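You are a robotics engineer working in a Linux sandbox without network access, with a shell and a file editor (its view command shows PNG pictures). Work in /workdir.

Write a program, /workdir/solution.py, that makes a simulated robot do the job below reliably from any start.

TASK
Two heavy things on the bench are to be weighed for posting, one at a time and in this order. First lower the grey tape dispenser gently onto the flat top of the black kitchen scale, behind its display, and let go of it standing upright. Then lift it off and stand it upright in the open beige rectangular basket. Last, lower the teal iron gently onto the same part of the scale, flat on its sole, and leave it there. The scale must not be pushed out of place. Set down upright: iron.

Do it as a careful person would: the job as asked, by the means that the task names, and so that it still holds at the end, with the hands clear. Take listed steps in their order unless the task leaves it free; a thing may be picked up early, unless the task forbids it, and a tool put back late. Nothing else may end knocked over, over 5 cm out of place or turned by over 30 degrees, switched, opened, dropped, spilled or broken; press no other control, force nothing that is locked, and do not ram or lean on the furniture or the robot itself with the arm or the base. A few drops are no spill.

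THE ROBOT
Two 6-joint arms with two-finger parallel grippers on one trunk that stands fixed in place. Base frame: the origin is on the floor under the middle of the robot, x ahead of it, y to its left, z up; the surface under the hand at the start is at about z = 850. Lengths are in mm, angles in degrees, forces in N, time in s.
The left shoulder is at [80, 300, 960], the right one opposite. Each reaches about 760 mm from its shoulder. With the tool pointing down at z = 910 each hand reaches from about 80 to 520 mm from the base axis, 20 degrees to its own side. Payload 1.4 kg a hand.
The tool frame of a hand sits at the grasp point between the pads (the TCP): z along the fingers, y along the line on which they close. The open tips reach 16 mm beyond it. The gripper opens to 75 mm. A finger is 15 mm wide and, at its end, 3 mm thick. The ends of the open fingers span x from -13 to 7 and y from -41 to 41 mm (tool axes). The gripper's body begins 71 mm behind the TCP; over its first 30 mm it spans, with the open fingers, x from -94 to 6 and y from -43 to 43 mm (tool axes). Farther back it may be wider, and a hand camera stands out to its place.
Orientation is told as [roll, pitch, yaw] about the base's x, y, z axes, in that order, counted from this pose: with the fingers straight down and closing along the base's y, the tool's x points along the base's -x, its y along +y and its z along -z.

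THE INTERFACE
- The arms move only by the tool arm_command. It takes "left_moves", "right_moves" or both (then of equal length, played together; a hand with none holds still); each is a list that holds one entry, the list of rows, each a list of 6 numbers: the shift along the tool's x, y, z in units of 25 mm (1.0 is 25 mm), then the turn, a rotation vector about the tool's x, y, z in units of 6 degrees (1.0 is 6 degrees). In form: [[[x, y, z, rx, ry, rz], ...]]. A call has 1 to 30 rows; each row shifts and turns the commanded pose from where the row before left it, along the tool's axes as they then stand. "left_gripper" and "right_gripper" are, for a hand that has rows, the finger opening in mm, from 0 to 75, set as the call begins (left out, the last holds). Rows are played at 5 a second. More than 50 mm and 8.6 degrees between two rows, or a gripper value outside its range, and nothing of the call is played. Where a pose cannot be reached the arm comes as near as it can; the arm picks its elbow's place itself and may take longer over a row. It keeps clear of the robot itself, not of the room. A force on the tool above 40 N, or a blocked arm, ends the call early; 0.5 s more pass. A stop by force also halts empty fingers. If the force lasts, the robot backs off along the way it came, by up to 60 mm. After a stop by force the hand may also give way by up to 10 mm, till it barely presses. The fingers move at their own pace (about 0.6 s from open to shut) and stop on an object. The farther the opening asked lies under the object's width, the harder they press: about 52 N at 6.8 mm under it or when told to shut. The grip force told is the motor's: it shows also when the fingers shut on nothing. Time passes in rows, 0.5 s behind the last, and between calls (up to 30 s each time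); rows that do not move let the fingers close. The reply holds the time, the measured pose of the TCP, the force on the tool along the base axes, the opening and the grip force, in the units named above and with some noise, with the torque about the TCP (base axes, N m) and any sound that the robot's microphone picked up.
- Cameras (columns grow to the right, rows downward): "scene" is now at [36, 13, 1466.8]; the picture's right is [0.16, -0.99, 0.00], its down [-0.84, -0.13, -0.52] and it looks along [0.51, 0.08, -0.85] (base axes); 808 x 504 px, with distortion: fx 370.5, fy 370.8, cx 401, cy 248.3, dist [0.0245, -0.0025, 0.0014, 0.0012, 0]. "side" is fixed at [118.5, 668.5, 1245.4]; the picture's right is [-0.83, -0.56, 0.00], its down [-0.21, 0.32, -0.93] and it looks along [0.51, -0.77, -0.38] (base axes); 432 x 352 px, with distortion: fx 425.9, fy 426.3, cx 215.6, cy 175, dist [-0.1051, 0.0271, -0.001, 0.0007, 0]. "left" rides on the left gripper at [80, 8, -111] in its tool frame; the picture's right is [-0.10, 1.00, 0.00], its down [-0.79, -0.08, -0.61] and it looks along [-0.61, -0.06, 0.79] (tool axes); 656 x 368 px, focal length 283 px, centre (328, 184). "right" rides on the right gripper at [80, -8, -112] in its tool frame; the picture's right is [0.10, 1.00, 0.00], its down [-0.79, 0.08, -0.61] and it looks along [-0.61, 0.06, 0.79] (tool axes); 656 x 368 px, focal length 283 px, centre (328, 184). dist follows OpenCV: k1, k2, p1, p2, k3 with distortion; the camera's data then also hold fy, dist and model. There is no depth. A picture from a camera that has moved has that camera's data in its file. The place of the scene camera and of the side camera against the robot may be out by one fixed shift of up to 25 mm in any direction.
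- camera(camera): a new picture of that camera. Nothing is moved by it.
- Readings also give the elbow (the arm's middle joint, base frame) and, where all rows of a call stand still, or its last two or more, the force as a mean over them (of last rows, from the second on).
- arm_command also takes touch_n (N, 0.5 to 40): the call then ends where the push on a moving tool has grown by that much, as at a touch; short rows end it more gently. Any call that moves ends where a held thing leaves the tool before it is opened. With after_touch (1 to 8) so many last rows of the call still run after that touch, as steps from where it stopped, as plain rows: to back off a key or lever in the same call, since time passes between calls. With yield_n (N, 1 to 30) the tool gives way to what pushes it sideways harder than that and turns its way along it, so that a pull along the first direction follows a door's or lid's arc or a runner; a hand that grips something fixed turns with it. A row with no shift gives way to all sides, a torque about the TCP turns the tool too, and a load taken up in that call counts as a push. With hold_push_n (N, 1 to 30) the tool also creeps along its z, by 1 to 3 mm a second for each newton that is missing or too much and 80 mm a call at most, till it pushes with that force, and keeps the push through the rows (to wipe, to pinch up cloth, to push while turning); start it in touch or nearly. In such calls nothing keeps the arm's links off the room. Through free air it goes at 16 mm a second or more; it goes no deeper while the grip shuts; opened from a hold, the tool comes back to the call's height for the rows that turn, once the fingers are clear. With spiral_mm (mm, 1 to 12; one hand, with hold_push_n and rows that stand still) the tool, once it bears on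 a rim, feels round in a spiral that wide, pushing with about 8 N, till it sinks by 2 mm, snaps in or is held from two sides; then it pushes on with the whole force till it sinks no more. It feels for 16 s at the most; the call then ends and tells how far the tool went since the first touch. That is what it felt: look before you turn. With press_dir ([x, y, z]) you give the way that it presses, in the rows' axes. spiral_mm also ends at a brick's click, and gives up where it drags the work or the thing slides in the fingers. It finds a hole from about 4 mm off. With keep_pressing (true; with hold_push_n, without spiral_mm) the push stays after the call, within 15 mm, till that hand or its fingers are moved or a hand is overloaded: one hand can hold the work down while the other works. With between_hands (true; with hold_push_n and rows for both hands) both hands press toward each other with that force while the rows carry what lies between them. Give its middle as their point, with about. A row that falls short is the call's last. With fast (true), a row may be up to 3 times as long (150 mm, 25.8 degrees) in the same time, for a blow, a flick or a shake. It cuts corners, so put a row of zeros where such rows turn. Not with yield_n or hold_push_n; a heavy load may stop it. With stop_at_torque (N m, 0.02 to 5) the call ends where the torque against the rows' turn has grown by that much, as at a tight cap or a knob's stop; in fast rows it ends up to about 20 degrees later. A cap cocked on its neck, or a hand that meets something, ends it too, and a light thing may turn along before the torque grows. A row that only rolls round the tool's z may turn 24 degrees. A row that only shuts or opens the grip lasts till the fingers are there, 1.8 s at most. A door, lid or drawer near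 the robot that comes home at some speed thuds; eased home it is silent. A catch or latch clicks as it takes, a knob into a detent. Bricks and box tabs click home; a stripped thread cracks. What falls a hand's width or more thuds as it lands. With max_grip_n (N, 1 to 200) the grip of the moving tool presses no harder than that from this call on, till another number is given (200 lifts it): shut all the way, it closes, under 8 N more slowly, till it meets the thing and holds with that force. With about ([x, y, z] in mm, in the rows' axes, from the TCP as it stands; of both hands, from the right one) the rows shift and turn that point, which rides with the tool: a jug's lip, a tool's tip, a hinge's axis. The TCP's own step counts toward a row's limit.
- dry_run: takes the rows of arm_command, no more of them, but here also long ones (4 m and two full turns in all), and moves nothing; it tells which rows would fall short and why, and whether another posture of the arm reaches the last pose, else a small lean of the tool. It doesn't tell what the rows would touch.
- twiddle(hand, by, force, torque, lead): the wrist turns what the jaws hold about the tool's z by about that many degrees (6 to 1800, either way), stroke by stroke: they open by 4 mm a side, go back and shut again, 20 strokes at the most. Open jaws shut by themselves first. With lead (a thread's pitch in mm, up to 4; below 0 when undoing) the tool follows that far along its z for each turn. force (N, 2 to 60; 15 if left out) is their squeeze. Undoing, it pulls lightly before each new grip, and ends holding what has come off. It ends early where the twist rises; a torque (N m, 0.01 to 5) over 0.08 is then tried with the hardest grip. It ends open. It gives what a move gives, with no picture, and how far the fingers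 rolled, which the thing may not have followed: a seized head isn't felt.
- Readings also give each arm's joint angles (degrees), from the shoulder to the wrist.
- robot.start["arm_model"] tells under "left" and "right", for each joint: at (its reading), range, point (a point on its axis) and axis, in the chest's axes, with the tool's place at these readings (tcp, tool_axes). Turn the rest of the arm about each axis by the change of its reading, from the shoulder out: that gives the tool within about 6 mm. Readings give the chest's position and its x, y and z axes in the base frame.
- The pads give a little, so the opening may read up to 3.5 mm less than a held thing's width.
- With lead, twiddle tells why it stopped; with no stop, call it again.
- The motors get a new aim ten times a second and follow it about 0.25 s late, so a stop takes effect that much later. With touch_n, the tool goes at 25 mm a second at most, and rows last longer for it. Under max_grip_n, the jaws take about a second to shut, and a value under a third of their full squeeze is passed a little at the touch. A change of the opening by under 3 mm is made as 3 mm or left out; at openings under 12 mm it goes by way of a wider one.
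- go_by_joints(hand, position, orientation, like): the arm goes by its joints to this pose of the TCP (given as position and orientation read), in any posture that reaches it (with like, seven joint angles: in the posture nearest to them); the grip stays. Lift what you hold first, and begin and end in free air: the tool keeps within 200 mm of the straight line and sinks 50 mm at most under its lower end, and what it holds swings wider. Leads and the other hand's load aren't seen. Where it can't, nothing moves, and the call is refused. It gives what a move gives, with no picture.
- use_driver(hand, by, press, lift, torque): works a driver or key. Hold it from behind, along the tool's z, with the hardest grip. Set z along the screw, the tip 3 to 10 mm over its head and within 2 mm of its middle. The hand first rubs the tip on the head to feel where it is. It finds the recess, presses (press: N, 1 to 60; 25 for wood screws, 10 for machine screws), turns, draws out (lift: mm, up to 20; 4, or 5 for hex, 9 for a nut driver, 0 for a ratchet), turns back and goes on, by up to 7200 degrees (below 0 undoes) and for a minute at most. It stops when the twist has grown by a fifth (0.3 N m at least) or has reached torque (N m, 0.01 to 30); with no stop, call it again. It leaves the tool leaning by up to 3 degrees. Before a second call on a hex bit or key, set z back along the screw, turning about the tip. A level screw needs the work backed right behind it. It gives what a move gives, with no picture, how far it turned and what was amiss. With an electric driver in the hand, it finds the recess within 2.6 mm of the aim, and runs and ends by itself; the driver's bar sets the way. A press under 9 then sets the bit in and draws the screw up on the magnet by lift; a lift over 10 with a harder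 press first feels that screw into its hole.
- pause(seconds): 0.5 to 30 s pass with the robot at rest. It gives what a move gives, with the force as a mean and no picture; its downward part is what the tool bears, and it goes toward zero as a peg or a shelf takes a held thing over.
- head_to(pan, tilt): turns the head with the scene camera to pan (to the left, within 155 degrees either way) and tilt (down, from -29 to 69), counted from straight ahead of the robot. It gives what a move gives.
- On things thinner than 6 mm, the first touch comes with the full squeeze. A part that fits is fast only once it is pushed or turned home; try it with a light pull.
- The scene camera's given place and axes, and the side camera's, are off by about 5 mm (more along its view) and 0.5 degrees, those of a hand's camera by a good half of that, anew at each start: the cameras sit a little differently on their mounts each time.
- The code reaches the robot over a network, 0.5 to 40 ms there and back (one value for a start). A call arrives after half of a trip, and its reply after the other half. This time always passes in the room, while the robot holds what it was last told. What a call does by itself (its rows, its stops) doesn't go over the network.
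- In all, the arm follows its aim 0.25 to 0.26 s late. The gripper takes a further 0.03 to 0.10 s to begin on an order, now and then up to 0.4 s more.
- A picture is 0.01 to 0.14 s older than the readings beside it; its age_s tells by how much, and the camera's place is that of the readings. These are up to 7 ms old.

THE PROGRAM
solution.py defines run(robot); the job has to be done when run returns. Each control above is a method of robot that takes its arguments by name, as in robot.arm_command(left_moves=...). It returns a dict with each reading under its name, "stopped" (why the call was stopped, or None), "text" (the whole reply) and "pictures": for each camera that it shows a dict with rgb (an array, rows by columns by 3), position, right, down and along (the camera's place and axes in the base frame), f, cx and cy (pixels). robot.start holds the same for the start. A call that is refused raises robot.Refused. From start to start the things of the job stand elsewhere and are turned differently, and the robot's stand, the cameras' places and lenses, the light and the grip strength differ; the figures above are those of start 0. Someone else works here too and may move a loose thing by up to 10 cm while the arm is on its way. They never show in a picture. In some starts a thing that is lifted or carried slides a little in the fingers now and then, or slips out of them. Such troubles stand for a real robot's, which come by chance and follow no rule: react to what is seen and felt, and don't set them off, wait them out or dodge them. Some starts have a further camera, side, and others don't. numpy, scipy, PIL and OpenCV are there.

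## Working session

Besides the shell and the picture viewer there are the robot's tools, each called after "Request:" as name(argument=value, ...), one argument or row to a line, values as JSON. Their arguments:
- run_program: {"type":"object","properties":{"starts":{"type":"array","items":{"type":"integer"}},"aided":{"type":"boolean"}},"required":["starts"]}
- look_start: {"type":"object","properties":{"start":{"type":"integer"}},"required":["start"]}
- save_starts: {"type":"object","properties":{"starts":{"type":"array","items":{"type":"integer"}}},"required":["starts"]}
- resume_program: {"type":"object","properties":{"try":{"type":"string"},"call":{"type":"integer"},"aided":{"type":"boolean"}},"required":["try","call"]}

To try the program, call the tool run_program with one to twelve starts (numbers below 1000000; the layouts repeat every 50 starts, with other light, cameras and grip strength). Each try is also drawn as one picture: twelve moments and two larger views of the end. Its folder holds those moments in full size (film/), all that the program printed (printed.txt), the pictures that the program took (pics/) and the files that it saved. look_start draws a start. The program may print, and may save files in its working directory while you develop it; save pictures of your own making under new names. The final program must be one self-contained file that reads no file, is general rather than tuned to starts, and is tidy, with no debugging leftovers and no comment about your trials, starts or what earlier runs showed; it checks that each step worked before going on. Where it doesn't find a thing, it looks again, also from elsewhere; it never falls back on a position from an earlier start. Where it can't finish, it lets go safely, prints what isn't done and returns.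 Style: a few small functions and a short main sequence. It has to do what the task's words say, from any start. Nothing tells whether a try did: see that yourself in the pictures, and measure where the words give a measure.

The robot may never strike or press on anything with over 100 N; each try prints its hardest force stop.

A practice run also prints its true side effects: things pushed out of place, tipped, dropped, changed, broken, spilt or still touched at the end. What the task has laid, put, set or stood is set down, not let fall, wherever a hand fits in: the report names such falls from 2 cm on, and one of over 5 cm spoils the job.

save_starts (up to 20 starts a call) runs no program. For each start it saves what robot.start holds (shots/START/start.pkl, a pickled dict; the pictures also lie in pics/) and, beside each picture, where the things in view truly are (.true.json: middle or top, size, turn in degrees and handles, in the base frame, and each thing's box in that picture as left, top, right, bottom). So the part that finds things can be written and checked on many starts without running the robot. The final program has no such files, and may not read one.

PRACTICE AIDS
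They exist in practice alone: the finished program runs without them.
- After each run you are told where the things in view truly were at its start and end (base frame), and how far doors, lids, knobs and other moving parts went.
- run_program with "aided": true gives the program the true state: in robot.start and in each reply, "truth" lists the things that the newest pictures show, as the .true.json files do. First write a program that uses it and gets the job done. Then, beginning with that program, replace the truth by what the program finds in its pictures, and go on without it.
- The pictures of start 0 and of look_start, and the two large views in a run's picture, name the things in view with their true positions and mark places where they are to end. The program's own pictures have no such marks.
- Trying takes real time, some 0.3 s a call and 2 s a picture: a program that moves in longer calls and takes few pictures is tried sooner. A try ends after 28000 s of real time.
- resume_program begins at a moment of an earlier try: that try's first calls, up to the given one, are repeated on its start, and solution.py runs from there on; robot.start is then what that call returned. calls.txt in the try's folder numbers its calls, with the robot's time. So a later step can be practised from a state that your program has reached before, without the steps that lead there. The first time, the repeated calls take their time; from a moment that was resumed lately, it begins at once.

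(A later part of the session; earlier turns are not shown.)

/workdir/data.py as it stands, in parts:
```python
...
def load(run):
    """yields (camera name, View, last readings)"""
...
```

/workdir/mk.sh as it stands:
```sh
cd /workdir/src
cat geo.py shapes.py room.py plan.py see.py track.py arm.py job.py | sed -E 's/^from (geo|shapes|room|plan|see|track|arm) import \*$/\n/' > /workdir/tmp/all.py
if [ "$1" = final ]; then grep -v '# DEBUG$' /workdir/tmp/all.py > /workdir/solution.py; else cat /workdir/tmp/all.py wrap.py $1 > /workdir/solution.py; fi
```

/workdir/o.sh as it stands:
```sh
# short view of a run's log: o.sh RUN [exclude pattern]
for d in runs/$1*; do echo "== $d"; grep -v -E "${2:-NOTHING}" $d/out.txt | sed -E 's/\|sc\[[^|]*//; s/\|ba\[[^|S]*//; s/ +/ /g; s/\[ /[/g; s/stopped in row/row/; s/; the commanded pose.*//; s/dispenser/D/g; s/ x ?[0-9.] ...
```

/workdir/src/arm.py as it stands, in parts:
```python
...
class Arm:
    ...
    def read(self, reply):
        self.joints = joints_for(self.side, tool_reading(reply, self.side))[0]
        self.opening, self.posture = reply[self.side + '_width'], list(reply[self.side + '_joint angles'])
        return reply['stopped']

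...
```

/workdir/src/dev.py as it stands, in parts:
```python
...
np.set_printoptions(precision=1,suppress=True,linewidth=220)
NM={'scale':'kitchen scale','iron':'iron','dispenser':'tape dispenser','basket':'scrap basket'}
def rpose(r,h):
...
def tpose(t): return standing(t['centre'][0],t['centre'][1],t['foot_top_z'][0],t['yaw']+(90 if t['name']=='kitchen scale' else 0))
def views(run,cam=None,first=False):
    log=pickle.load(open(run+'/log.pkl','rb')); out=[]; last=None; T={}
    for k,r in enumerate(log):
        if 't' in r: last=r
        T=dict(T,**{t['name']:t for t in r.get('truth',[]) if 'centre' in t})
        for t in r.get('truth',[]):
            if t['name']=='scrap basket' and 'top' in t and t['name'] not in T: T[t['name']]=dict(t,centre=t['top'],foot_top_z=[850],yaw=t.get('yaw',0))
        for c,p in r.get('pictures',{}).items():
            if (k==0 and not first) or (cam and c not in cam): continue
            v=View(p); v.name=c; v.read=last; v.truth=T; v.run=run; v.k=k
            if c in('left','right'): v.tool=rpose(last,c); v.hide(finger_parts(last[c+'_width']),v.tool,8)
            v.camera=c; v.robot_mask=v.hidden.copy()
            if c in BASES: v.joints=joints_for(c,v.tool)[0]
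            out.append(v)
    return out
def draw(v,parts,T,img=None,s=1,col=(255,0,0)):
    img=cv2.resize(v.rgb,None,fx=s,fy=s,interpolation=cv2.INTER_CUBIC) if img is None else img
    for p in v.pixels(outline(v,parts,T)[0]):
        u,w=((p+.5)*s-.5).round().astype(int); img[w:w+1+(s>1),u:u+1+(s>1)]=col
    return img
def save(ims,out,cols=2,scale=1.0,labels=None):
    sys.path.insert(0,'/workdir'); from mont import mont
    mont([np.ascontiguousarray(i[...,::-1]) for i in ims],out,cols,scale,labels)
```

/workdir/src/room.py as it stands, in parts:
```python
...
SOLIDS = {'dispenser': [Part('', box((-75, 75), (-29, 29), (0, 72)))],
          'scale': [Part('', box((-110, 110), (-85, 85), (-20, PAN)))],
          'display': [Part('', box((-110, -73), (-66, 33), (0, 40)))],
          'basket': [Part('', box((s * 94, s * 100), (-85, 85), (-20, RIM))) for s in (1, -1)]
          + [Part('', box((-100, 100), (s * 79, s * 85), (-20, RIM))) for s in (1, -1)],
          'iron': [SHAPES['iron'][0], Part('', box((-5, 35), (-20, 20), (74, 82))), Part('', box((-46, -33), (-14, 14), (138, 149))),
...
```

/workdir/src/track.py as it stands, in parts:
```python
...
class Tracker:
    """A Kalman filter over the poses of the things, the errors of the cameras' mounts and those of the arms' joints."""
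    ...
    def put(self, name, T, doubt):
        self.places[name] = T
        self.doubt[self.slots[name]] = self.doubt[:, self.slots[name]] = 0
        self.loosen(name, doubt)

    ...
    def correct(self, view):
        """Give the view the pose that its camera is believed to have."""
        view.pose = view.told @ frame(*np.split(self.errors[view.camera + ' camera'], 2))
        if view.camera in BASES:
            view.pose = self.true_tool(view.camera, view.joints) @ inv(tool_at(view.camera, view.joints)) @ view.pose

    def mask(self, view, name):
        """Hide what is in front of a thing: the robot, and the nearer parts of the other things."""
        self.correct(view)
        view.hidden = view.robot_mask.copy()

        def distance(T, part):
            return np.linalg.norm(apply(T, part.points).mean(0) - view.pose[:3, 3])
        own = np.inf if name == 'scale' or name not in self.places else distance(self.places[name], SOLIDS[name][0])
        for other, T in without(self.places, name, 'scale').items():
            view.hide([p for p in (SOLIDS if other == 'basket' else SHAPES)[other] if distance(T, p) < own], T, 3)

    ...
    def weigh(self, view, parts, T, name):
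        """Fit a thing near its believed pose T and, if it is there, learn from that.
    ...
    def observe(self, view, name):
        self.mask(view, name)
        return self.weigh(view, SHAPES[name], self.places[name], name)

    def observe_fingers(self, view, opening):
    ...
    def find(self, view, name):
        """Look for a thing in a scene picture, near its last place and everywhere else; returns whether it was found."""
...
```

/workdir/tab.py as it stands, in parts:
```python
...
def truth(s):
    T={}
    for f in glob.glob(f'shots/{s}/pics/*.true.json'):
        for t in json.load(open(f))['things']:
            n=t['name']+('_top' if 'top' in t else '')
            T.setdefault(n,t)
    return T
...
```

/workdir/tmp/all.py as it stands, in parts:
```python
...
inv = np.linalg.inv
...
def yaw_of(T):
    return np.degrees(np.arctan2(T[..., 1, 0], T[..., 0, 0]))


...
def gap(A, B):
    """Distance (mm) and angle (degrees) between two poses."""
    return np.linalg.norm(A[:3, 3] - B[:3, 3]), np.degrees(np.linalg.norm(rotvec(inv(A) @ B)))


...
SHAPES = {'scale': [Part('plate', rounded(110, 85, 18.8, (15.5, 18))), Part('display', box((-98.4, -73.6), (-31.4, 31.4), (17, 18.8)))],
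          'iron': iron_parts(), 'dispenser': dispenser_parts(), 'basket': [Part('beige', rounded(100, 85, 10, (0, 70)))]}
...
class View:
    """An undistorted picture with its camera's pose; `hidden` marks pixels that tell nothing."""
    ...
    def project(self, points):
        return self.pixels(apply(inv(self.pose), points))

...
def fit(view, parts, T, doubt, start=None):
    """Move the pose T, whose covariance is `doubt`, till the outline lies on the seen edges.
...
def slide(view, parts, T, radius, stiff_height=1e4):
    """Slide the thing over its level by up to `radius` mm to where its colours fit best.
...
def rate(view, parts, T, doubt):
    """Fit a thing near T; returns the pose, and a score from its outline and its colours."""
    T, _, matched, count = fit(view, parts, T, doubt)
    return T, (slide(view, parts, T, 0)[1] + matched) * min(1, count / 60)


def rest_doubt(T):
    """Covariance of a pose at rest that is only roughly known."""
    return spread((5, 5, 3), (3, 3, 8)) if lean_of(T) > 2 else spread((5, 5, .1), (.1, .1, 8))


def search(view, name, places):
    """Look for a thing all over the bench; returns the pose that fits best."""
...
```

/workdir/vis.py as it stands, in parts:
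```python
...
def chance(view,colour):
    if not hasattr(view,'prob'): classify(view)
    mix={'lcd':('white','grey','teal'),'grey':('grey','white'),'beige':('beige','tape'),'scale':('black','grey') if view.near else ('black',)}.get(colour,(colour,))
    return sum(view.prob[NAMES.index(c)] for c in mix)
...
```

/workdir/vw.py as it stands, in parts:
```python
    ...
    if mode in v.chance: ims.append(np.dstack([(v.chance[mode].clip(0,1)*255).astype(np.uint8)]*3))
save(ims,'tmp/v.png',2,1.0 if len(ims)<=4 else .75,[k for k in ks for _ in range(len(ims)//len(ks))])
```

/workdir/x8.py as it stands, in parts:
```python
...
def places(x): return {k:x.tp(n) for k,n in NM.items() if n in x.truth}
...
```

```bash
cd /workdir && export OMP_NUM_THREADS=1 OPENBLAS_NUM_THREADS=1; cat src/dev.py; cat > t5.py <<'E'
import sys,time; sys.path.insert(0,'src')
from dev import *
run=glob.glob('runs/'+sys.argv[1]+'*')[0]; k=int(sys.argv[2])
log=pickle.load(open(run+'/log.pkl','rb')); truth={}
for r in log[:k+1]: truth.update({t['name']:t for t in r.get('truth',[]) if 'centre' in t})
t=Tracker(); v=View(log[k]['pictures']['scene']); v.camera='scene'; v.robot_mask=v.hidden.copy()
for n in ('scale','basket','iron'): print(n,t.find(v,n))
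n='dispenser'
t.correct(v); v.hidden=v.robot_mask.copy(); T=search(v,n,t.places)
Tt=t.places['basket']@inv(tpose(truth[NM['basket']]))@tpose(truth[NM[n]])
print('search',gap(T,Tt), T[:3,3],Tt[:3,3],yaw_of(T),yaw_of(Tt))
t.put(n,T,36*rest_doubt(T)); t.mask(v,n)
for X in (T,Tt):
    Y,_,m,c=fit(v,SHAPES[n],X,rest_doubt(X)); print(gap(Y,Tt),m,c,slide(v,SHAPES[n],Y,0)[1])
img=v.rgb.copy(); draw(v,SHAPES[n],T,img); img[v.hidden>0]//=2
c=v.project([T[:3,3]])[0].astype(int)
crop=lambda im: cv2.resize(im[max(0,c[1]-60):c[1]+50,max(0,c[0]-70):c[0]+70],None,fx=4,fy=4,interpolation=cv2.INTER_CUBIC)
g=lambda m: np.dstack([(m.clip(0,1)*255).astype(np.uint8)]*3)
save([crop(v.rgb),crop(img),crop(g(v.chance['grey'])),crop(g(v.chance['tape']))],'tmp/v.png',2,1.0)
E
python t5.py 020_start0 132
```

```text
import sys,pickle,glob,json
from track import *
np.set_printoptions(precision=1,suppress=True,linewidth=220)
NM={'scale':'kitchen scale','iron':'iron','dispenser':'tape dispenser','basket':'scrap basket'}
def rpose(r,h):
    T=shift(*r[h+'_position']); T[:3,:3]=Rotation.from_euler('xyz',r[h+'_orientation'],degrees=True).as_matrix(); return T@DOWN
def tpose(t): return standing(t['centre'][0],t['centre'][1],t['foot_top_z'][0],t['yaw']+(90 if t['name']=='kitchen scale' else 0))
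def views(run,cam=None,first=False):
    log=pickle.load(open(run+'/log.pkl','rb')); out=[]; last=None; T={}
    for k,r in enumerate(log):
        if 't' in r: last=r
        T=dict(T,**{t['name']:t for t in r.get('truth',[]) if 'centre' in t})
        for t in r.get('truth',[]):
            if t['name']=='scrap basket' and 'top' in t and t['name'] not in T: T[t['name']]=dict(t,centre=t['top'],foot_top_z=[850],yaw=t.get('yaw',0))
        for c,p in r.get('pictures',{}).items():
            if (k==0 and not first) or (cam and c not in cam): continue
            v=View(p); v.name=c; v.read=last; v.truth=T; v.run=run; v.k=k
            if c in('left','right'): v.tool=rpose(last,c); v.hide(finger_parts(last[c+'_width']),v.tool,8)
            v.camera=c; v.robot_mask=v.hidden.copy()
            if c in BASES: v.joints=joints_for(c,v.tool)[0]
            out.append(v)
    return out
def draw(v,parts,T,img=None,s=1,col=(255,0,0)):
    img=cv2.resize(v.rgb,None,fx=s,fy=s,interpolation=cv2.INTER_CUBIC) if img is None else img
    for p in v.pixels(outline(v,parts,T)[0]):
        u,w=((p+.5)*s-.5).round().astype(int); img[w:w+1+(s>1),u:u+1+(s>1)]=col
    return img
def save(ims,out,cols=2,scale=1.0,labels=None):
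    sys.path.insert(0,'/workdir'); from mont import mont
    mont([np.ascontiguousarray(i[...,::-1]) for i in ims],out,cols,scale,labels)
scale True
basket True
iron True
search (np.float64(8.428606410288019), np.float64(177.95041212299978)) [731.5 185.3 856. ] [723.  185.8 856. ] -176.00035991797097 1.9500156687383825
(np.float64(6.988180054833834), np.float64(177.5461512810998)) 0.359230399134004 83 0.45995619893074036
(np.float64(1.6005369636354727), np.float64(3.654747035125111)) 0.13329717143531075 65 0.09767558425664902
```

View /workdir/tmp/v.png

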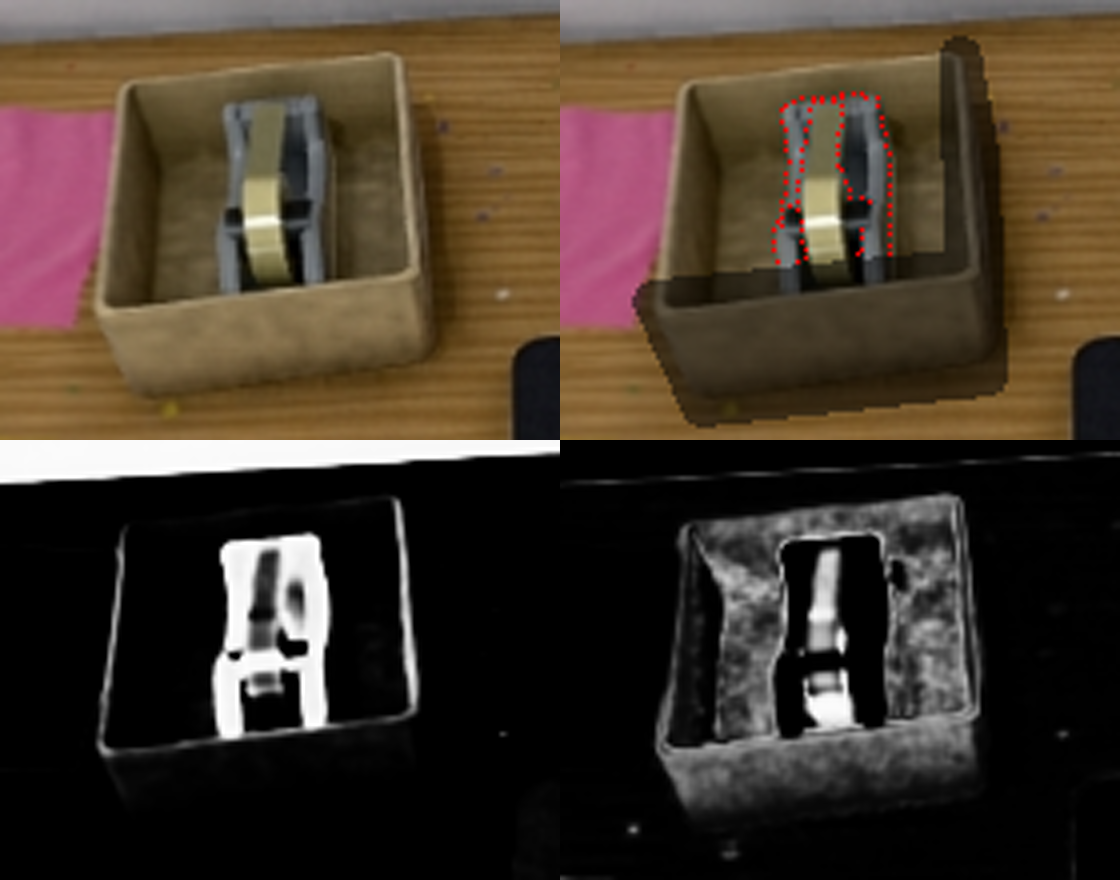

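```bash
cd /workdir && export OMP_NUM_THREADS=1 OPENBLAS_NUM_THREADS=1; python - <<'E'
import re
p='src/track.py'; s=open(p).read()
s=s.replace('''    def mask(self, view, name):
        """Hide what is in front of a thing: the robot, and the nearer parts of the other things."""
''','''    def mask(self, view, name, place):
        """Hide what is in front of a thing at that place: the robot, and the nearer parts of the other things."""
''')
s=s.replace("own = np.inf if name == 'scale' or name not in self.places else distance(self.places[name], SOLIDS[name][0])","own = np.inf if name == 'scale' else distance(place, SOLIDS[name][0])")
s=s.replace('''        self.mask(view, name)
        return self.weigh(''','''        self.mask(view, name, self.places[name])
        return self.weigh(''')
s=s.replace('''        self.mask(view, name)
        rated = [rate(view, SHAPES[name], T, rest_doubt(T) + unsure) for T in [self.places[name], *guesses]]
''','''        rated = []
        for T in [self.places[name], *guesses]:
            self.mask(view, name, T)
            rated.append(rate(view, SHAPES[name], T, rest_doubt(T) + unsure))
''')
open(p,'w').write(s)
E
time python t4.py 020_start0 020_start3 020_start58
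```

```text
020_start0     8 | iron  1.63 1.63   e 6 yaw -1 lean 0/0 | disp  1.38 1.38   e 3 yaw  0 lean 0/0 7s
020_start0    35 | iron  1.63 1.63   e 6 yaw -1 lean 0/0 | disp -0.98 1.04 C e 2 yaw  1 lean 0/0 6s
020_start0    57 | iron  1.64 1.64   e 6 yaw -0 lean 0/0 | disp  1.03 1.03   e 3 yaw  1 lean 0/0 5s
020_start0    99 | iron  1.64 1.64   e 6 yaw -0 lean 1/0 | disp  1.13 1.15   e 1 yaw -0 lean 0/0 5s
020_start0   132 | iron  1.66 1.66   e 6 yaw -0 lean 1/0 | disp -0.42 0.81 C e10 yaw  0 lean 0/0 5s
020_start0   157 | iron -0.99 1.64 C e 1 yaw -1 lean 0/0 | disp  0.79 0.80   e10 yaw  0 lean 0/0 7s
020_start0   177 | iron -0.09 1.68 C e 3 yaw -1 lean 0/0 | disp  0.79 0.80   e11 yaw  0 lean 0/0 6s
020_start0   202 | iron  1.70 1.71   e 2 yaw -1 lean 0/0 | disp  0.79 0.80   e11 yaw  0 lean 0/0 6s
020_start3     8 | iron  1.67 1.67   e 4 yaw  2 lean 0/0 | disp  1.37 1.37   e 4 yaw  1 lean 0/0 8s
020_start3    41 | iron  1.70 1.70   e 5 yaw  1 lean 0/0 | disp  1.34 1.40   e10 yaw  3 lean 0/7 6s
020_start3    70 | iron  1.70 1.70   e 5 yaw  1 lean 0/0 | disp -0.96 0.88 C e 3 yaw  0 lean 0/0 6s
020_start3   112 | iron  1.71 1.71   e 5 yaw  1 lean 1/0 | disp  0.87 0.87   e 2 yaw  0 lean 0/0 5s
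020_start3   153 | iron  1.71 1.71   e 5 yaw  1 lean 1/0 | disp  0.89 0.89   e 3 yaw  1 lean 0/0 6s
020_start3   193 | iron  1.72 1.72   e 5 yaw  1 lean 1/0 | disp  0.91 0.93   e 2 yaw  0 lean 0/0 6s
020_start3   234 | iron  1.71 1.71   e 5 yaw  1 lean 1/0 | disp  0.93 0.98   e 4 yaw  0 lean 0/0 7s
020_start3   258 | iron  1.72 1.72   e 5 yaw  1 lean 1/0 | disp -0.58 0.81 C e12 yaw-180 lean18/25 6s
020_start3   272 | iron  1.71 1.71   e 6 yaw  1 lean 1/0 | disp  0.81 0.82   e12 yaw-180 lean18/25 6s
020_start3   286 | iron  1.71 1.71   e 6 yaw  1 lean 1/0 | disp  0.82 0.82   e12 yaw-180 lean18/25 6s
020_start3   300 | iron  1.72 1.72   e 6 yaw  1 lean 1/0 | disp  0.83 0.83   e12 yaw-180 lean18/25 6s
020_start3   314 | iron  1.72 1.72   e 6 yaw  1 lean 1/0 | disp  0.82 0.82   e12 yaw-180 lean19/25 6s
020_start3   328 | iron  1.71 1.71   e 6 yaw  1 lean 1/0 | disp  0.83 0.83   e12 yaw-180 lean19/25 6s
020_start58    8 | iron  0.87 1.28 C e 6 yaw  0 lean 0/0 | disp  1.36 1.36   e 6 yaw  0 lean 0/0 7s
020_start58   25 | iron  1.31 1.31   e 6 yaw  0 lean 0/0 | disp  1.32 1.32   e 6 yaw  0 lean 0/0 6s
020_start58   50 | iron  1.31 1.31   e 6 yaw  0 lean 0/0 | disp -1.01 0.95 C e 3 yaw  0 lean 0/0 6s
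020_start58   82 | iron  1.31 1.31   e 6 yaw  0 lean 0/0 | disp -0.42 1.22 C e 9 yaw  0 lean 0/0 6s
020_start58   98 | iron -0.17 1.37 C e 8 yaw  0 lean 0/0 | disp  1.21 1.21   e 9 yaw  0 lean 0/0 6s
020_start58  124 | iron -1.00 1.68 C e 1 yaw  1 lean 0/0 | disp  1.22 1.22   e 9 yaw  0 lean 0/0 6s
real	1m28.409s
user	2m49.222s
sys	0m0.586s
```

```bash
cd /workdir && sh mk.sh && python -c "import solution" && echo ok
```

```text
ok
```

Request:
run_program(
  starts=[3,7,11,12],
  aided=true,
)

```text
start 3: the program ran to its end; ended at 234 s after 90 calls; force stops 0; side effects: none; picture: runs/025_start3/film.png
truly, at the start (base frame, mm): tape dispenser middle [352.0, 125.0, 886.0], turned -96.0 degrees; kitchen scale pan top [478.0, -50.0, 868.0], turned -90.0 degrees; scrap basket top [687.0, 166.0, 856.0], turned -13.0 degrees; iron middle [462.0, -304.0, 926.0], turned -140.0 degrees; felt square middle [442.0, 388.0, 851.0], its own corners [[350.0, 498.0, 851.0], [331.0, 302.0, 851.0], [528.0, 282.0, 852.0], [548.0, 478.0, 851.0]], 100% lying open; iron heat dial middle [450.0, -314.0, 929.0], turned to 0.0 degrees (shut 0.0, open 270.0); kitchen scale tare button middle [374.0, -105.0, 869.0], slid to -0.0 (shut 0.0, open 2.0); kitchen scale middle [460.0, -50.0, 859.0], turned -90.0 degrees; scrap basket middle [687.0, 166.0, 885.0], turned -13.0 degrees; tailors chalk drawer middle [536.0, -3.0, 688.0], slid to 0.0 (shut 0.0, open 382.0); linen square middle [715.0, 386.0, 851.0], its own corners [[606.0, 483.0, 852.0], [615.0, 288.0, 851.0], [812.0, 296.0, 853.0], [803.0, 490.0, 853.0]], 100% lying open; drum carder crank middle [546.0, 670.0, 996.0], turned to 0.0 degrees (shut 0.0, open 360.0)
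truly, at the end (base frame, mm): tape dispenser middle [690.0, 166.0, 892.0], turned 166.0 degrees; kitchen scale pan top [478.0, -50.0, 868.0], turned -90.0 degrees; iron middle [471.0, -43.0, 944.0], turned -95.0 degrees; foil board middle [170.0, -700.0, 852.0], turned -180.0 degrees; felt square middle [442.0, 388.0, 851.0], its own corners [[350.0, 498.0, 851.0], [331.0, 302.0, 851.0], [528.0, 282.0, 852.0], [548.0, 478.0, 851.0]], 100% lying open; embossing mill crank middle [50.0, -783.0, 1001.0], turned to 0.0 degrees (shut 0.0, open 1080.0); drum carder crank middle [546.0, 670.0, 996.0], turned to 0.0 degrees (shut 0.0, open 360.0); foil board middle [-70.0, -700.0, 852.0], turned -180.0 degrees; embossing mill bed middle [150.0, -900.0, 885.0], slid to 0.0 (shut 0.0, open 200.0); drum carder drum middle [650.0, 670.0, 960.0], turned to 0.0 degrees (shut 0.0, open 360.0)
truly, parts that move: iron heat dial turns from 0 (shut) to 270 (open) degrees: 0 at the start, 0 to 0 on the way, 0 at the end; kitchen scale tare button slides from 0 (shut) to 2 (open) mm: -0 at the start, -0 to -0 on the way, -0 at the end; tailors chalk drawer slides from 0 (shut) to 382 (open) mm: 0 at the start, 0 to 0 on the way, 0 at the end; drum carder crank turns from 0 (shut) to 360 (open) degrees: 0 at the start, 0 to 0 on the way, 0 at the end; drum carder drum turns from 0 (shut) to 360 (open) degrees: 0 at the start, 0 to 0 on the way, 0 at the end; embossing mill crank turns from 0 (shut) to 1080 (open) degrees: 0 at the start, 0 to 0 on the way, 0 at the end; embossing mill bed slides from 0 (shut) to 200 (open) mm: 0 at the start, 0 to 0 on the way, 0 at the end; big beads drawer slides from 0 (shut) to 382 (open) mm: 0 at the start, 0 to 0 on the way, 0 at the end

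start 7: the program ran to its end; ended at 279 s after 110 calls; force stops 0; side effects: none; picture: runs/025_start7/film.png
truly, at the start (base frame, mm): tape dispenser middle [368.0, 162.0, 886.0], turned 1.0 degrees; kitchen scale pan top [478.0, 0.0, 868.0], turned -90.0 degrees; scrap basket top [758.0, 173.0, 856.0], turned -135.0 degrees; iron middle [363.0, -259.0, 926.0], turned -75.0 degrees; iron heat dial middle [367.0, -273.0, 929.0], turned to 0.0 degrees (shut 0.0, open 270.0); felt square middle [442.0, 438.0, 851.0], its own corners [[350.0, 548.0, 851.0], [331.0, 352.0, 851.0], [528.0, 332.0, 852.0], [548.0, 528.0, 851.0]], 100% lying open; kitchen scale tare button middle [374.0, -55.0, 869.0], slid to -0.0 (shut 0.0, open 2.0); kitchen scale middle [460.0, 0.0, 859.0], turned -90.0 degrees; linen square middle [715.0, 436.0, 851.0], its own corners [[606.0, 533.0, 852.0], [615.0, 338.0, 851.0], [812.0, 346.0, 853.0], [803.0, 540.0, 853.0]], 100% lying open; tailors chalk drawer middle [536.0, 47.0, 688.0], slid to 0.0 (shut 0.0, open 382.0); scrap basket middle [758.0, 173.0, 885.0], turned -135.0 degrees
truly, at the end (base frame, mm): tape dispenser middle [752.0, 168.0, 892.0], turned -170.0 degrees; kitchen scale pan top [478.0, 0.0, 868.0], turned -90.0 degrees; iron middle [490.0, 6.0, 944.0], turned -76.0 degrees; foil board middle [170.0, -650.0, 852.0], turned -180.0 degrees; embossing mill crank middle [50.0, -733.0, 1001.0], turned to 0.0 degrees (shut 0.0, open 1080.0); felt square middle [442.0, 438.0, 851.0], its own corners [[350.0, 548.0, 851.0], [331.0, 352.0, 851.0], [528.0, 332.0, 852.0], [548.0, 528.0, 851.0]], 100% lying open; drum carder crank middle [546.0, 720.0, 996.0], turned to 0.0 degrees (shut 0.0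, open 360.0); embossing mill bed middle [150.0, -850.0, 885.0], slid to 0.0 (shut 0.0, open 200.0); foil board middle [-70.0, -650.0, 852.0], turned -180.0 degrees; embossing mill pattern roll middle [50.0, -850.0, 916.0], turned to 0.0 degrees (shut 0.0, open 360.0)
truly, parts that move: iron heat dial turns from 0 (shut) to 270 (open) degrees: 0 at the start, 0 to 0 on the way, 0 at the end; kitchen scale tare button slides from 0 (shut) to 2 (open) mm: -0 at the start, -0 to -0 on the way, -0 at the end; tailors chalk drawer slides from 0 (shut) to 382 (open) mm: 0 at the start, 0 to 0 on the way, 0 at the end; drum carder crank turns from 0 (shut) to 360 (open) degrees: 0 at the start, 0 to 0 on the way, 0 at the end; embossing mill crank turns from 0 (shut) to 1080 (open) degrees: 0 at the start, 0 to 0 on the way, 0 at the end; embossing mill bed slides from 0 (shut) to 200 (open) mm: 0 at the start, 0 to 0 on the way, 0 at the end; embossing mill pattern roll turns from 0 (shut) to 360 (open) degrees: 0 at the start, 0 to 0 on the way, 0 at the end; big beads drawer slides from 0 (shut) to 382 (open) mm: 0 at the start, 0 to 0 on the way, 0 at the end

start 11: the program ran to its end; ended at 225 s after 89 calls; force stops 0; side effects: none; picture: runs/025_start11/film.png
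truly, at the start (base frame, mm): tape dispenser middle [419.0, 150.0, 886.0], turned 13.0 degrees; kitchen scale pan top [478.0, 0.0, 868.0], turned -90.0 degrees; scrap basket top [683.0, 185.0, 856.0], turned -180.0 degrees; iron middle [398.0, -243.0, 926.0], turned 84.0 degrees; iron heat dial middle [400.0, -228.0, 929.0], turned to 0.0 degrees (shut 0.0, open 270.0); felt square middle [442.0, 438.0, 851.0], its own corners [[350.0, 548.0, 851.0], [331.0, 352.0, 851.0], [528.0, 332.0, 852.0], [548.0, 528.0, 851.0]], 100% lying open; kitchen scale tare button middle [374.0, -55.0, 869.0], slid to -0.0 (shut 0.0, open 2.0); kitchen scale middle [460.0, 0.0, 859.0], turned -90.0 degrees; scrap basket middle [683.0, 185.0, 885.0], turned -180.0 degrees; linen square middle [715.0, 436.0, 851.0], its own corners [[606.0, 533.0, 852.0], [615.0, 338.0, 851.0], [812.0, 346.0, 853.0], [803.0, 540.0, 853.0]], 100% lying open; tailors chalk drawer middle [536.0, 47.0, 688.0], slid to 0.0 (shut 0.0, open 382.0)
truly, at the end (base frame, mm): tape dispenser middle [673.0, 184.0, 892.0], turned -3.0 degrees; scrap basket top [683.0, 185.0, 856.0], turned -180.0 degrees; iron middle [485.0, 4.0, 944.0], turned 90.0 degrees; foil board middle [170.0, -650.0, 852.0], turned -180.0 degrees; felt square middle [442.0, 438.0, 851.0], its own corners [[350.0, 548.0, 851.0], [331.0, 352.0, 851.0], [528.0, 332.0, 852.0], [548.0, 528.0, 851.0]], 100% lying open; drum carder crank middle [546.0, 720.0, 996.0], turned to 0.0 degrees (shut 0.0, open 360.0); embossing mill bed middle [150.0, -850.0, 885.0], slid to 0.0 (shut 0.0, open 200.0)
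truly, parts that move: iron heat dial turns from 0 (shut) to 270 (open) degrees: 0 at the start, 0 to 0 on the way, 0 at the end; kitchen scale tare button slides from 0 (shut) to 2 (open) mm: -0 at the start, -0 to -0 on the way, -0 at the end; tailors chalk drawer slides from 0 (shut) to 382 (open) mm: 0 at the start, 0 to 0 on the way, 0 at the end; drum carder crank turns from 0 (shut) to 360 (open) degrees: 0 at the start, 0 to 0 on the way, 0 at the end; embossing mill bed slides from 0 (shut) to 200 (open) mm: 0 at the start, 0 to 0 on the way, 0 at the end; big beads drawer slides from 0 (shut) to 382 (open) mm: 0 at the start, 0 to 0 on the way, 0 at the end

start 12: the program ran to its end; ended at 731 s after 320 calls; force stops 0; side effects: none; picture: runs/025_start12/film.png
truly, at the start (base frame, mm): tape dispenser middle [446.0, 57.0, 886.0], turned -32.0 degrees; kitchen scale pan top [478.0, -150.0, 868.0], turned -90.0 degrees; scrap basket top [712.0, -31.0, 856.0], turned -62.0 degrees; iron middle [613.0, -395.0, 926.0], turned 92.0 degrees; felt square middle [442.0, 288.0, 851.0], its own corners [[350.0, 398.0, 851.0], [331.0, 202.0, 851.0], [528.0, 182.0, 852.0], [548.0, 378.0, 851.0]], 100% lying open; kitchen scale tare button middle [374.0, -205.0, 869.0], slid to -0.0 (shut 0.0, open 2.0); kitchen scale middle [460.0, -150.0, 859.0], turned -90.0 degrees; tailors chalk drawer middle [536.0, -103.0, 688.0], slid to 0.0 (shut 0.0, open 382.0); linen square middle [715.0, 286.0, 851.0], its own corners [[606.0, 383.0, 852.0], [615.0, 188.0, 851.0], [812.0, 196.0, 853.0], [803.0, 390.0, 853.0]], 100% lying open; drum carder crank middle [546.0, 570.0, 996.0], turned to 0.0 degrees (shut 0.0, open 360.0); drum carder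 drum middle [650.0, 570.0, 960.0], turned to 0.0 degrees (shut 0.0, open 360.0); scrap basket middle [712.0, -31.0, 885.0], turned -62.0 degrees; big beads drawer middle [536.0, -103.0, 510.0], slid to 0.0 (shut 0.0, open 382.0)
truly, at the end (base frame, mm): tape dispenser middle [660.0, -8.0, 892.0], turned 147.0 degrees; kitchen scale pan top [478.0, -150.0, 868.0], turned -90.0 degrees; iron middle [486.0, -149.0, 944.0], turned 97.0 degrees; drum carder crank middle [546.0, 570.0, 996.0], turned to 0.0 degrees (shut 0.0, open 360.0); foil board middle [170.0, -800.0, 852.0], turned -180.0 degrees; felt square middle [442.0, 288.0, 851.0], its own corners [[350.0, 398.0, 851.0], [331.0, 202.0, 851.0], [528.0, 182.0, 852.0], [548.0, 378.0, 851.0]], 100% lying open; kitchen scale tare button middle [374.0, -205.0, 869.0], slid to -0.0 (shut 0.0, open 2.0); wool feed board middle [470.0, 770.0, 862.0], turned -90.0 degrees; drum carder drum middle [650.0, 570.0, 960.0], turned to 0.0 degrees (shut 0.0, open 360.0)
truly, parts that move: kitchen scale tare button slides from 0 (shut) to 2 (open) mm: -0 at the start, -0 to -0 on the way, -0 at the end; tailors chalk drawer slides from 0 (shut) to 382 (open) mm: 0 at the start, 0 to 0 on the way, 0 at the end; drum carder crank turns from 0 (shut) to 360 (open) degrees: 0 at the start, 0 to 0 on the way, 0 at the end; drum carder drum turns from 0 (shut) to 360 (open) degrees: 0 at the start, 0 to 0 on the way, 0 at the end; big beads drawer slides from 0 (shut) to 382 (open) mm: 0 at the start, 0 to 0 on the way, 0 at the end; iron heat dial turns from 0 (shut) to 270 (open) degrees: 0 at the start, 0 to 0 on the way, 0 at the end; drum carder licker turns from 0 (shut) to 360 (open) degrees: -0 at the start, -0 to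 -0 on the way, -0 at the end; embossing mill crank turns from 0 (shut) to 1080 (open) degrees: 0 at the start, 0 to 0 on the way, 0 at the end
```

```bash
cd /workdir && sh o.sh 025 'examine|above|borne|relaxed|near|over |touch' | cut -c1-130 | head -150
```

```text
== runs/025_start11
 8 20.3 survey |ir[5 -26 0]-1 |di[5 -16 0]0
PLAN left D ['scale', 'basket'] 0.47 [2 0 22] 30 spot [18 0] 0
 17 49.4 held D m0.46 n329 w58 grip[4.7 -0 21.6] rot[0.1 0.3 -0.3] seen sc0.4 |di[8 -6 1]0 z850 t0
 20 54.8 held D m0.50 n328 w58 grip[4.6 -0 21.7] rot[0 -0.1 0 ] seen sc0.5 |di[8 -6 3]0 z892 t1
 22 59.5 held D m0.54 n329 w58 grip[4.7 -0 21.6] rot[-0.1 0.1 0.1] seen sc0.9 ba0.4 |di[6 -8 3]-0 z893 t0
 33 86.6 survey |ir[8 -13 0]-1 |di[8 -7 0]-0
PLAN left D ['basket'] 0.41 [8 0 25] 47 spot [-12 -0] 0
 45 115.2 held D m0.50 n284 w58 grip[9.2 -1.7 24.4] rot[0.3 0.1 -1.5] seen ba0.4 |di[7 -6 -1]2 z868 t0
 48 120.2 held D m0.57 n281 w58 grip[9.3 -3.2 24.5] rot[-0.1 -0 -1.3] seen ba0.4 |di[8 -4 1]3 z892 t1
 50 126.6 held D m0.53 n284 w58 grip[9.2 -2.8 24.1] rot[0.1 0.2 0.4] seen ba0.0 |di[17 -6 14]2 z929 t10
 53 133.7 in off[1.4 0.4 1.5] [-0 -0.4 0.1]
 64 160.0 survey |ir[9 -12 0]-1 |di[10 -6 0]1
PLAN right iron ['scale'] 0.07 [12.1 -2 121 ] 35 spot [18 -0] 90
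 71 182.6 held iron m0.46 n368 w29 grip[11 -1.6 120.8] rot[0 -0 0] seen sc0.6 ba0.0 di0.4 |ir[3 -2 0]-1 z850 t0
 74 187.4 held iron m0.46 n368 w29 grip[11 -1.6 120.8] rot[0 0 -0] seen sc0.6 ba0.3 di0.5 |ir[4 -3 2]-1 z895 t1
 76 193.0 held iron m0.46 n368 w29 grip[11 -1.6 120.8] rot[0 0 -0] seen sc0.8 ba0.4 di0.6 |ir[4 -2 2]-1 z895 t1
 89 224.8 survey |ir[6 -3 0]-1 |di[13 -2 0]1
END 224.8
== runs/025_start12
 8 19.6 survey |ir[5 7 0]0 |di[3 13 0]-0
PLAN turn 9.04 0.69 [2 0 22] 10
 17 48.1 held D m0.54 n391 w58 grip[1 -0.2 20.9] rot[0.1 -0.1 -0.1] seen sc0.7 ba0.4 |di[8 1 0]0 z850 t0
 20 53.7 held D m0.56 n389 w58 grip[1.1 0.1 20.9] rot[0.4 -0.1 0.1] seen sc0.7 |di[8 0 2]0 z894 t1
 23 64.8 held D m0.55 n394 w58 grip[1.3 -0.2 21.7] rot[-0.7 -0.4 0.1] seen ba0.6 |di[3 5 1]-1 z894 t2
 36 96.8 survey |ir[7 -6 0]0 |di[5 1 0]-1
PLAN left D ['scale', 'basket'] 0.63 [10 0 23] 40 spot [18 0] 120
 46 123.6 held D m0.29 n377 w58 grip[9.6 0 22.6] rot[-0.1 1.1 -0.2] seen sc0.5 ba0.3 ir0.3 |di[5 1 0]0 z850 t0
 49 129.0 held D m0.32 n366 w58 grip[10.9 -0.6 23.5] rot[0.1 3.8 0.7] seen sc0.8 ba0.3 ir0.4 |di[4 1 -1]-1 z896 t1
 51 135.1 held D m0.33 n375 w58 grip[9.1 -0.3 23.8] rot[-0 -1.7 -0.3] seen sc0.7 ba0.3 |di[6 -4 7]0 z891 t4
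 63 165.3 survey |ir[8 -4 0]-0 |di[7 -3 0]0
PLAN left D ['basket'] 0.59 [34 0 67] 66 spot [0 -6] 24
 76 198.8 held D m0.35 n263 w19 grip[35.1 -0.3 63.6] rot[0.3 -0.8 0.5] seen sc0.4 ba0.5 ir0.0 |di[7 -2 1]0 z868 t0
 79 203.7 held D m0.39 n266 w19 grip[34.8 -0.4 63.5] rot[-0 -0.2 0.2] seen sc0.6 ba0.5 ir0.0 |di[6 -2 5]0 z888 t1
 !! 210.3 row 24 (left hand): the arm was blocked
 82 211.1 held D m0.00 n269 w19 grip[34.8 -0.4 63.5] rot[-0 -0 0] seen ba0.6 ir0.3 |di[5 -4 6]0 z867 t4
 !! 213.9 row 5 (left hand): the arm was blocked
Trouble: row 5 (left hand): the arm was blocked
 94 238.2 survey |ir[9 -3 0]0 |di[10 -1 0]2
PLAN left D ['basket'] 1.07 [34 0 67] 66 spot [10.4 12.9] 25
107 266.2 held D m0.00 n251 w19 grip[35.1 -0.3 66.5] rot[-0 -0 -0] seen ba0.6 ir0.3 |di[10 -4 0]1 z856 t0
 !! 269.1 row 5 (left hand): the arm was blocked
110 269.9 held D m0.00 n251 w19 grip[35.1 -0.3 66.5] rot[-0 0 -0] seen ba0.6 ir0.3 |di[10 -5 0]1 z856 t0
 !! 274.8 row 8 (left hand): the arm was blocked
Trouble: row 8 (left hand): the arm was blocked
123 299.4 survey |ir[10 -2 0]0 |di[10 0 0]1
PLAN left D ['basket'] 1.29 [34 0 67] 66 spot [9.4 14.8] 26
134 322.6 held D m0.00 n252 w19 grip[33.9 0.2 66.2] rot[-0 0 0] seen ba0.6 ir0.3 |di[10 -3 1]-0 z856 t0
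137 327.2 held D m0.01 n259 w19 grip[33.9 0.2 66.2] rot[0 -0 -0] seen ba0.6 ir0.3 |di[10 -2 3]-0 z859 t1
 !! 330.4 row 7 (left hand): the arm was blocked
140 331.2 held D m0.00 n252 w19 grip[33.9 0.2 66.2] rot[-0 0 -0] seen ba0.5 ir0.0 |di[9 -4 0]-0 z856 t0
143 335.6 held D m0.00 n252 w19 grip[33.9 0.2 66.2] rot[0 -0 -0] seen ba0.6 ir0.0 |di[10 -5 1]-1 z866 t1
Trouble: row 7 (left hand): the arm was blocked
158 372.8 survey |ir[10 -2 0]1 |di[12 -2 0]1
PLAN left D ['basket'] 1.17 [34 0 67] 66 spot [1 14.1] 26
171 399.6 held D m0.00 n280 w19 grip[34.2 0.7 62.3] rot[-0 0 -0] seen ba0.6 ir0.3 |di[12 -4 1]0 z856 t0
 !! 404.6 row 8 (left hand): the arm was blocked
175 405.3 held D m0.00 n280 w19 grip[34.2 0.7 62.3] rot[-0 0 0] seen ba0.6 ir0.3 |di[10 -2 1]-1 z856 t1
 !! 410.3 row 8 (left hand): the arm was blocked
Trouble: row 8 (left hand): the arm was blocked
188 434.4 survey |ir[11 -2 0]1 |di[10 0 0]1
PLAN left D ['basket'] 1.5 [34 0 67] 66 spot [10.6 19 ] 26
200 459.6 held D m0.00 n252 w19 grip[33.7 -0.2 66.4] rot[0 0 0] seen ba0.6 ir0.0 |di[11 -3 1]0 z856 t0
203 463.9 held D m0.00 n252 w19 grip[33.7 -0.2 66.4] rot[0 0 0] seen ba0.5 ir0.0 |di[11 -3 1]-0 z866 t0
 !! 467.1 row 7 (left hand): the arm was blocked
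206 467.8 held D m0.00 n252 w19 grip[33.7 -0.2 66.4] rot[-0 0 -0] seen ba0.6 ir0.0 |di[13 -3 1]-1 z856 t0
209 472.5 held D m0.00 n251 w19 grip[33.7 -0.2 66.4] rot[-0 0 0] seen ba0.6 ir0.0 |di[13 -4 2]-0 z864 t0
 !! 475.7 row 7 (left hand): the arm was blocked
Trouble: row 7 (left hand): the arm was blocked
221 499.9 survey |ir[11 -2 0]1 |di[10 -1 0]1
PLAN left D ['basket'] 1.54 [34 0 67] 66 spot [10.4 19.5] 27
232 522.7 held D m0.00 n251 w19 grip[34.1 -0.6 65.8] rot[-0 0 -0] seen ba0.6 ir0.0 |di[12 -4 1]0 z856 t0
235 527.1 held D m0.01 n256 w19 grip[34.1 -0.6 65.8] rot[-0 0 -0] seen ba0.5 ir0.0 |di[12 -4 2]-1 z861 t1
 !! 530.2 row 7 (left hand): the arm was blocked
238 531.0 held D m0.00 n252 w19 grip[34.1 -0.6 65.8] rot[-0 0 -0] seen ba0.5 ir0.0 |di[13 -4 1]-0 z856 t0
241 535.3 held D m0.00 n250 w19 grip[34.1 -0.6 65.8] rot[0 -0 0] seen ba0.6 ir0.3 |di[13 -5 0]-1 z866 t0
Trouble: row 7 (left hand): the arm was blocked
256 572.1 survey |ir[11 -1 0]1 |di[13 -2 0]1
PLAN left D ['basket'] 1.34 [34 0 67] 66 spot [3.4 14.6] 27
268 596.8 held D m0.00 n252 w19 grip[34.4 0.1 66.1] rot[-0 -0 -0] seen ba0.6 ir0.3 |di[14 -4 1]1 z856 t0
271 601.2 held D m0.01 n254 w19 grip[34.4 0.1 66.1] rot[0 0 0] seen ba0.6 ir0.0 |di[13 -4 3]-0 z862 t1
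283 631.4 survey |ir[11 0 0]1 |di[12 -1 0]1
PLAN right iron ['scale'] 0.11 [6.6 -1.9 125.4] 32 spot [18 0] 90
 review ('iron', -0.86, -0.81, False, array([64., 12]))
Trouble: the iron is not where it was.
294 664.0 survey |ir[12 -7 0]0 |di[12 -1 0]1
PLAN right iron ['scale'] 0.07 [7.2 -1.8 124.2] 22 spot [18 -0] 95
302 687.9 held iron m0.59 n365 w28 grip[7 -1.8 123.1] rot[-0 0 -0] seen |ir[1 -5 -1]-0 z850 t0
305 692.6 held iron m0.59 n365 w28 grip[7 -1.8 123.1] rot[-0 -0 -0] seen |ir[4 -7 4]0 z897 t1
307 698.0 held iron m0.59 n365 w28 grip[7 -1.8 123.1] rot[-0 0 0] seen sc0.4 ba0.5 di0.5 |ir[-2 -4 -1]-0 z898 t1
320 730.9 survey |ir[2 -4 0]-1 |di[9 -1 0]0
END 730.9
== runs/025_start3
 8 19.8 survey |ir[1 -5 0]2 |di[0 3 0]1
PLAN left D ['scale', 'basket'] 0.34 [2 0 22] 20 spot [18 0] -160
 17 51.5 held D m0.72 n381 w58 grip[1.6 0.1 23.7] rot[-0.3 0.5 0 ] seen sc0.0 |di[-4 -5 -1]0 z850 t0
 20 56.9 held D m0.73 n381 w58 grip[1.7 0.3 23.9] rot[0.2 0.2 0 ] seen sc0.0 |di[-5 -3 1]0 z894 t1
 22 63.5 held D m0.74 n381 w58 grip[1.6 0 23.9] rot[-0.4 -1 0.1] seen sc0.5 ir0.6 |di[-4 -5 3]0 z891 t1
 36 101.0 survey |ir[-2 -13 0]1 |di[-2 -8 0]1
PLAN left D ['basket'] 0.1 [16 0 27] 47 spot [0 0] 0
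 47 129.2 held D m0.39 n347 w58 grip[16 -0.1 28.6] rot[0.1 0.8 0.3] seen sc0.6 ba0.3 |di[-1 -6 0]-0 z868 t0
 50 134.4 held D m0.32 n346 w58 grip[16.1 0.8 27.1] rot[0.3 -2.1 -0.9] seen sc0.6 ba0.4 |di[-1 -4 5]1 z896 t1
 52 141.3 held D m0.25 n343 w58 grip[16.6 0.5 26.6] rot[-0.5 1.3 0.1] seen ba0.7 |di[6 -6 14]1 z927 t8
 54 147.8 in off[0.9 0.4 -1.2] [0.4 -0.1 0 ]
 65 173.8 survey |ir[-6 -11 0]1 |di[1 -4 0]0
PLAN right iron ['scale'] 0.06 [17 1 121.1] 25 spot [18 0] -95
 72 193.0 held iron m0.48 n290 w28 grip[17 2.2 120.6] rot[-0 -0 -0] seen sc0.4 ba0.0 |ir[-6 -7 -1]1 z850 t0
 75 197.6 held iron m0.48 n290 w28 grip[17 2.2 120.6] rot[0 0 0] seen sc0.5 ba0.0 |ir[-8 -7 -1]1 z898 t0
 77 202.8 held iron m0.48 n290 w29 grip[17 2.2 120.6] rot[0 0 0] seen sc0.7 ba0.3 di0.5 |ir[-3 -15 7]0 z887 t3
 90 234.2 survey |ir[-3 -5 0]1 |di[4 0 0]0
END 234.2
== runs/025_start7
 8 20.2 survey |ir[-3 -1 0]-0 |di[-5 10 0]1
PLAN left D ['scale', 'basket'] 0.7 [2 0 22] 10 spot [18 0] 80
 15 44.6 held D m0.59 n438 w58 grip[0 -0.2 20.8] rot[0.5 -3.3 0.2] seen sc0.6 |di[12 8 0]1 z850 t0
 18 50.0 held D m0.63 n438 w58 grip[-0.9 -0.1 20.2] rot[0.2 1.5 -0.1] seen sc0.8 |di[16 8 5]0 z894 t3
 21 60.1 held D m0.63 n438 w58 grip[-0.5 -0.4 20.1] rot[-0.3 -0.7 -0.1] seen sc0.7 ba0.0 |di[19 5 4]1 z885 t2
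 34 91.6 survey |ir[17 -2 0]0 |di[15 5 0]1
PLAN left D ['basket'] 0.75 [34 0 67] 66 spot [-4 0] 150
 review ('D', 1.02, 1.16, np.True_, array([21., 2]))
Trouble: the D is not where it was.
 49 131.9 survey |ir[19 -5 0]0 |di[18 -1 0]0
PLAN left D ['basket'] 0.76 [34 0 67] 66 spot [-4 0] 144
 62 165.0 held D m0.45 n262 w19 grip[34.7 -0.2 70.3] rot[-0.1 2.9 0.1] seen sc0.4 |di[17 3 0]-0 z868 t0
 65 169.8 held D m0.45 n262 w19 grip[34.9 0 70.3] rot[0.1 0.3 0 ] seen sc0.5 |di[17 1 5]-0 z892 t3
 68 181.3 held D m0.35 n263 w19 grip[34.2 -0.1 70.8] rot[0.4 -0.6 0 ] seen |di[31 9 24]0 z920 t12
 73 192.1 in off[-1 -2 -1.8] [-0.1 0.3 -0.2]
 84 218.7 survey |ir[20 -5 0]0 |di[26 10 0]0
PLAN right iron ['scale'] 0.08 [7.2 1.8 124.2] 22 spot [18 -0] -75
 93 239.9 held iron m0.60 n357 w28 grip[7.4 2.2 124.7] rot[-0 0 0] seen |ir[5 -6 -2]-0 z850 t0
 96 244.7 held iron m0.60 n357 w28 grip[7.4 2.2 124.7] rot[-0 -0 -0] seen |ir[8 -6 2]-0 z896 t1
 98 250.5 held iron m0.60 n357 w28 grip[7.4 2.2 124.7] rot[0 -0 -0] seen sc0.7 ba0.5 di0.3 |ir[1 -8 4]0 z893 t3
110 278.5 survey |ir[6 -2 0]1 |di[25 5 0]0
END 278.5
```

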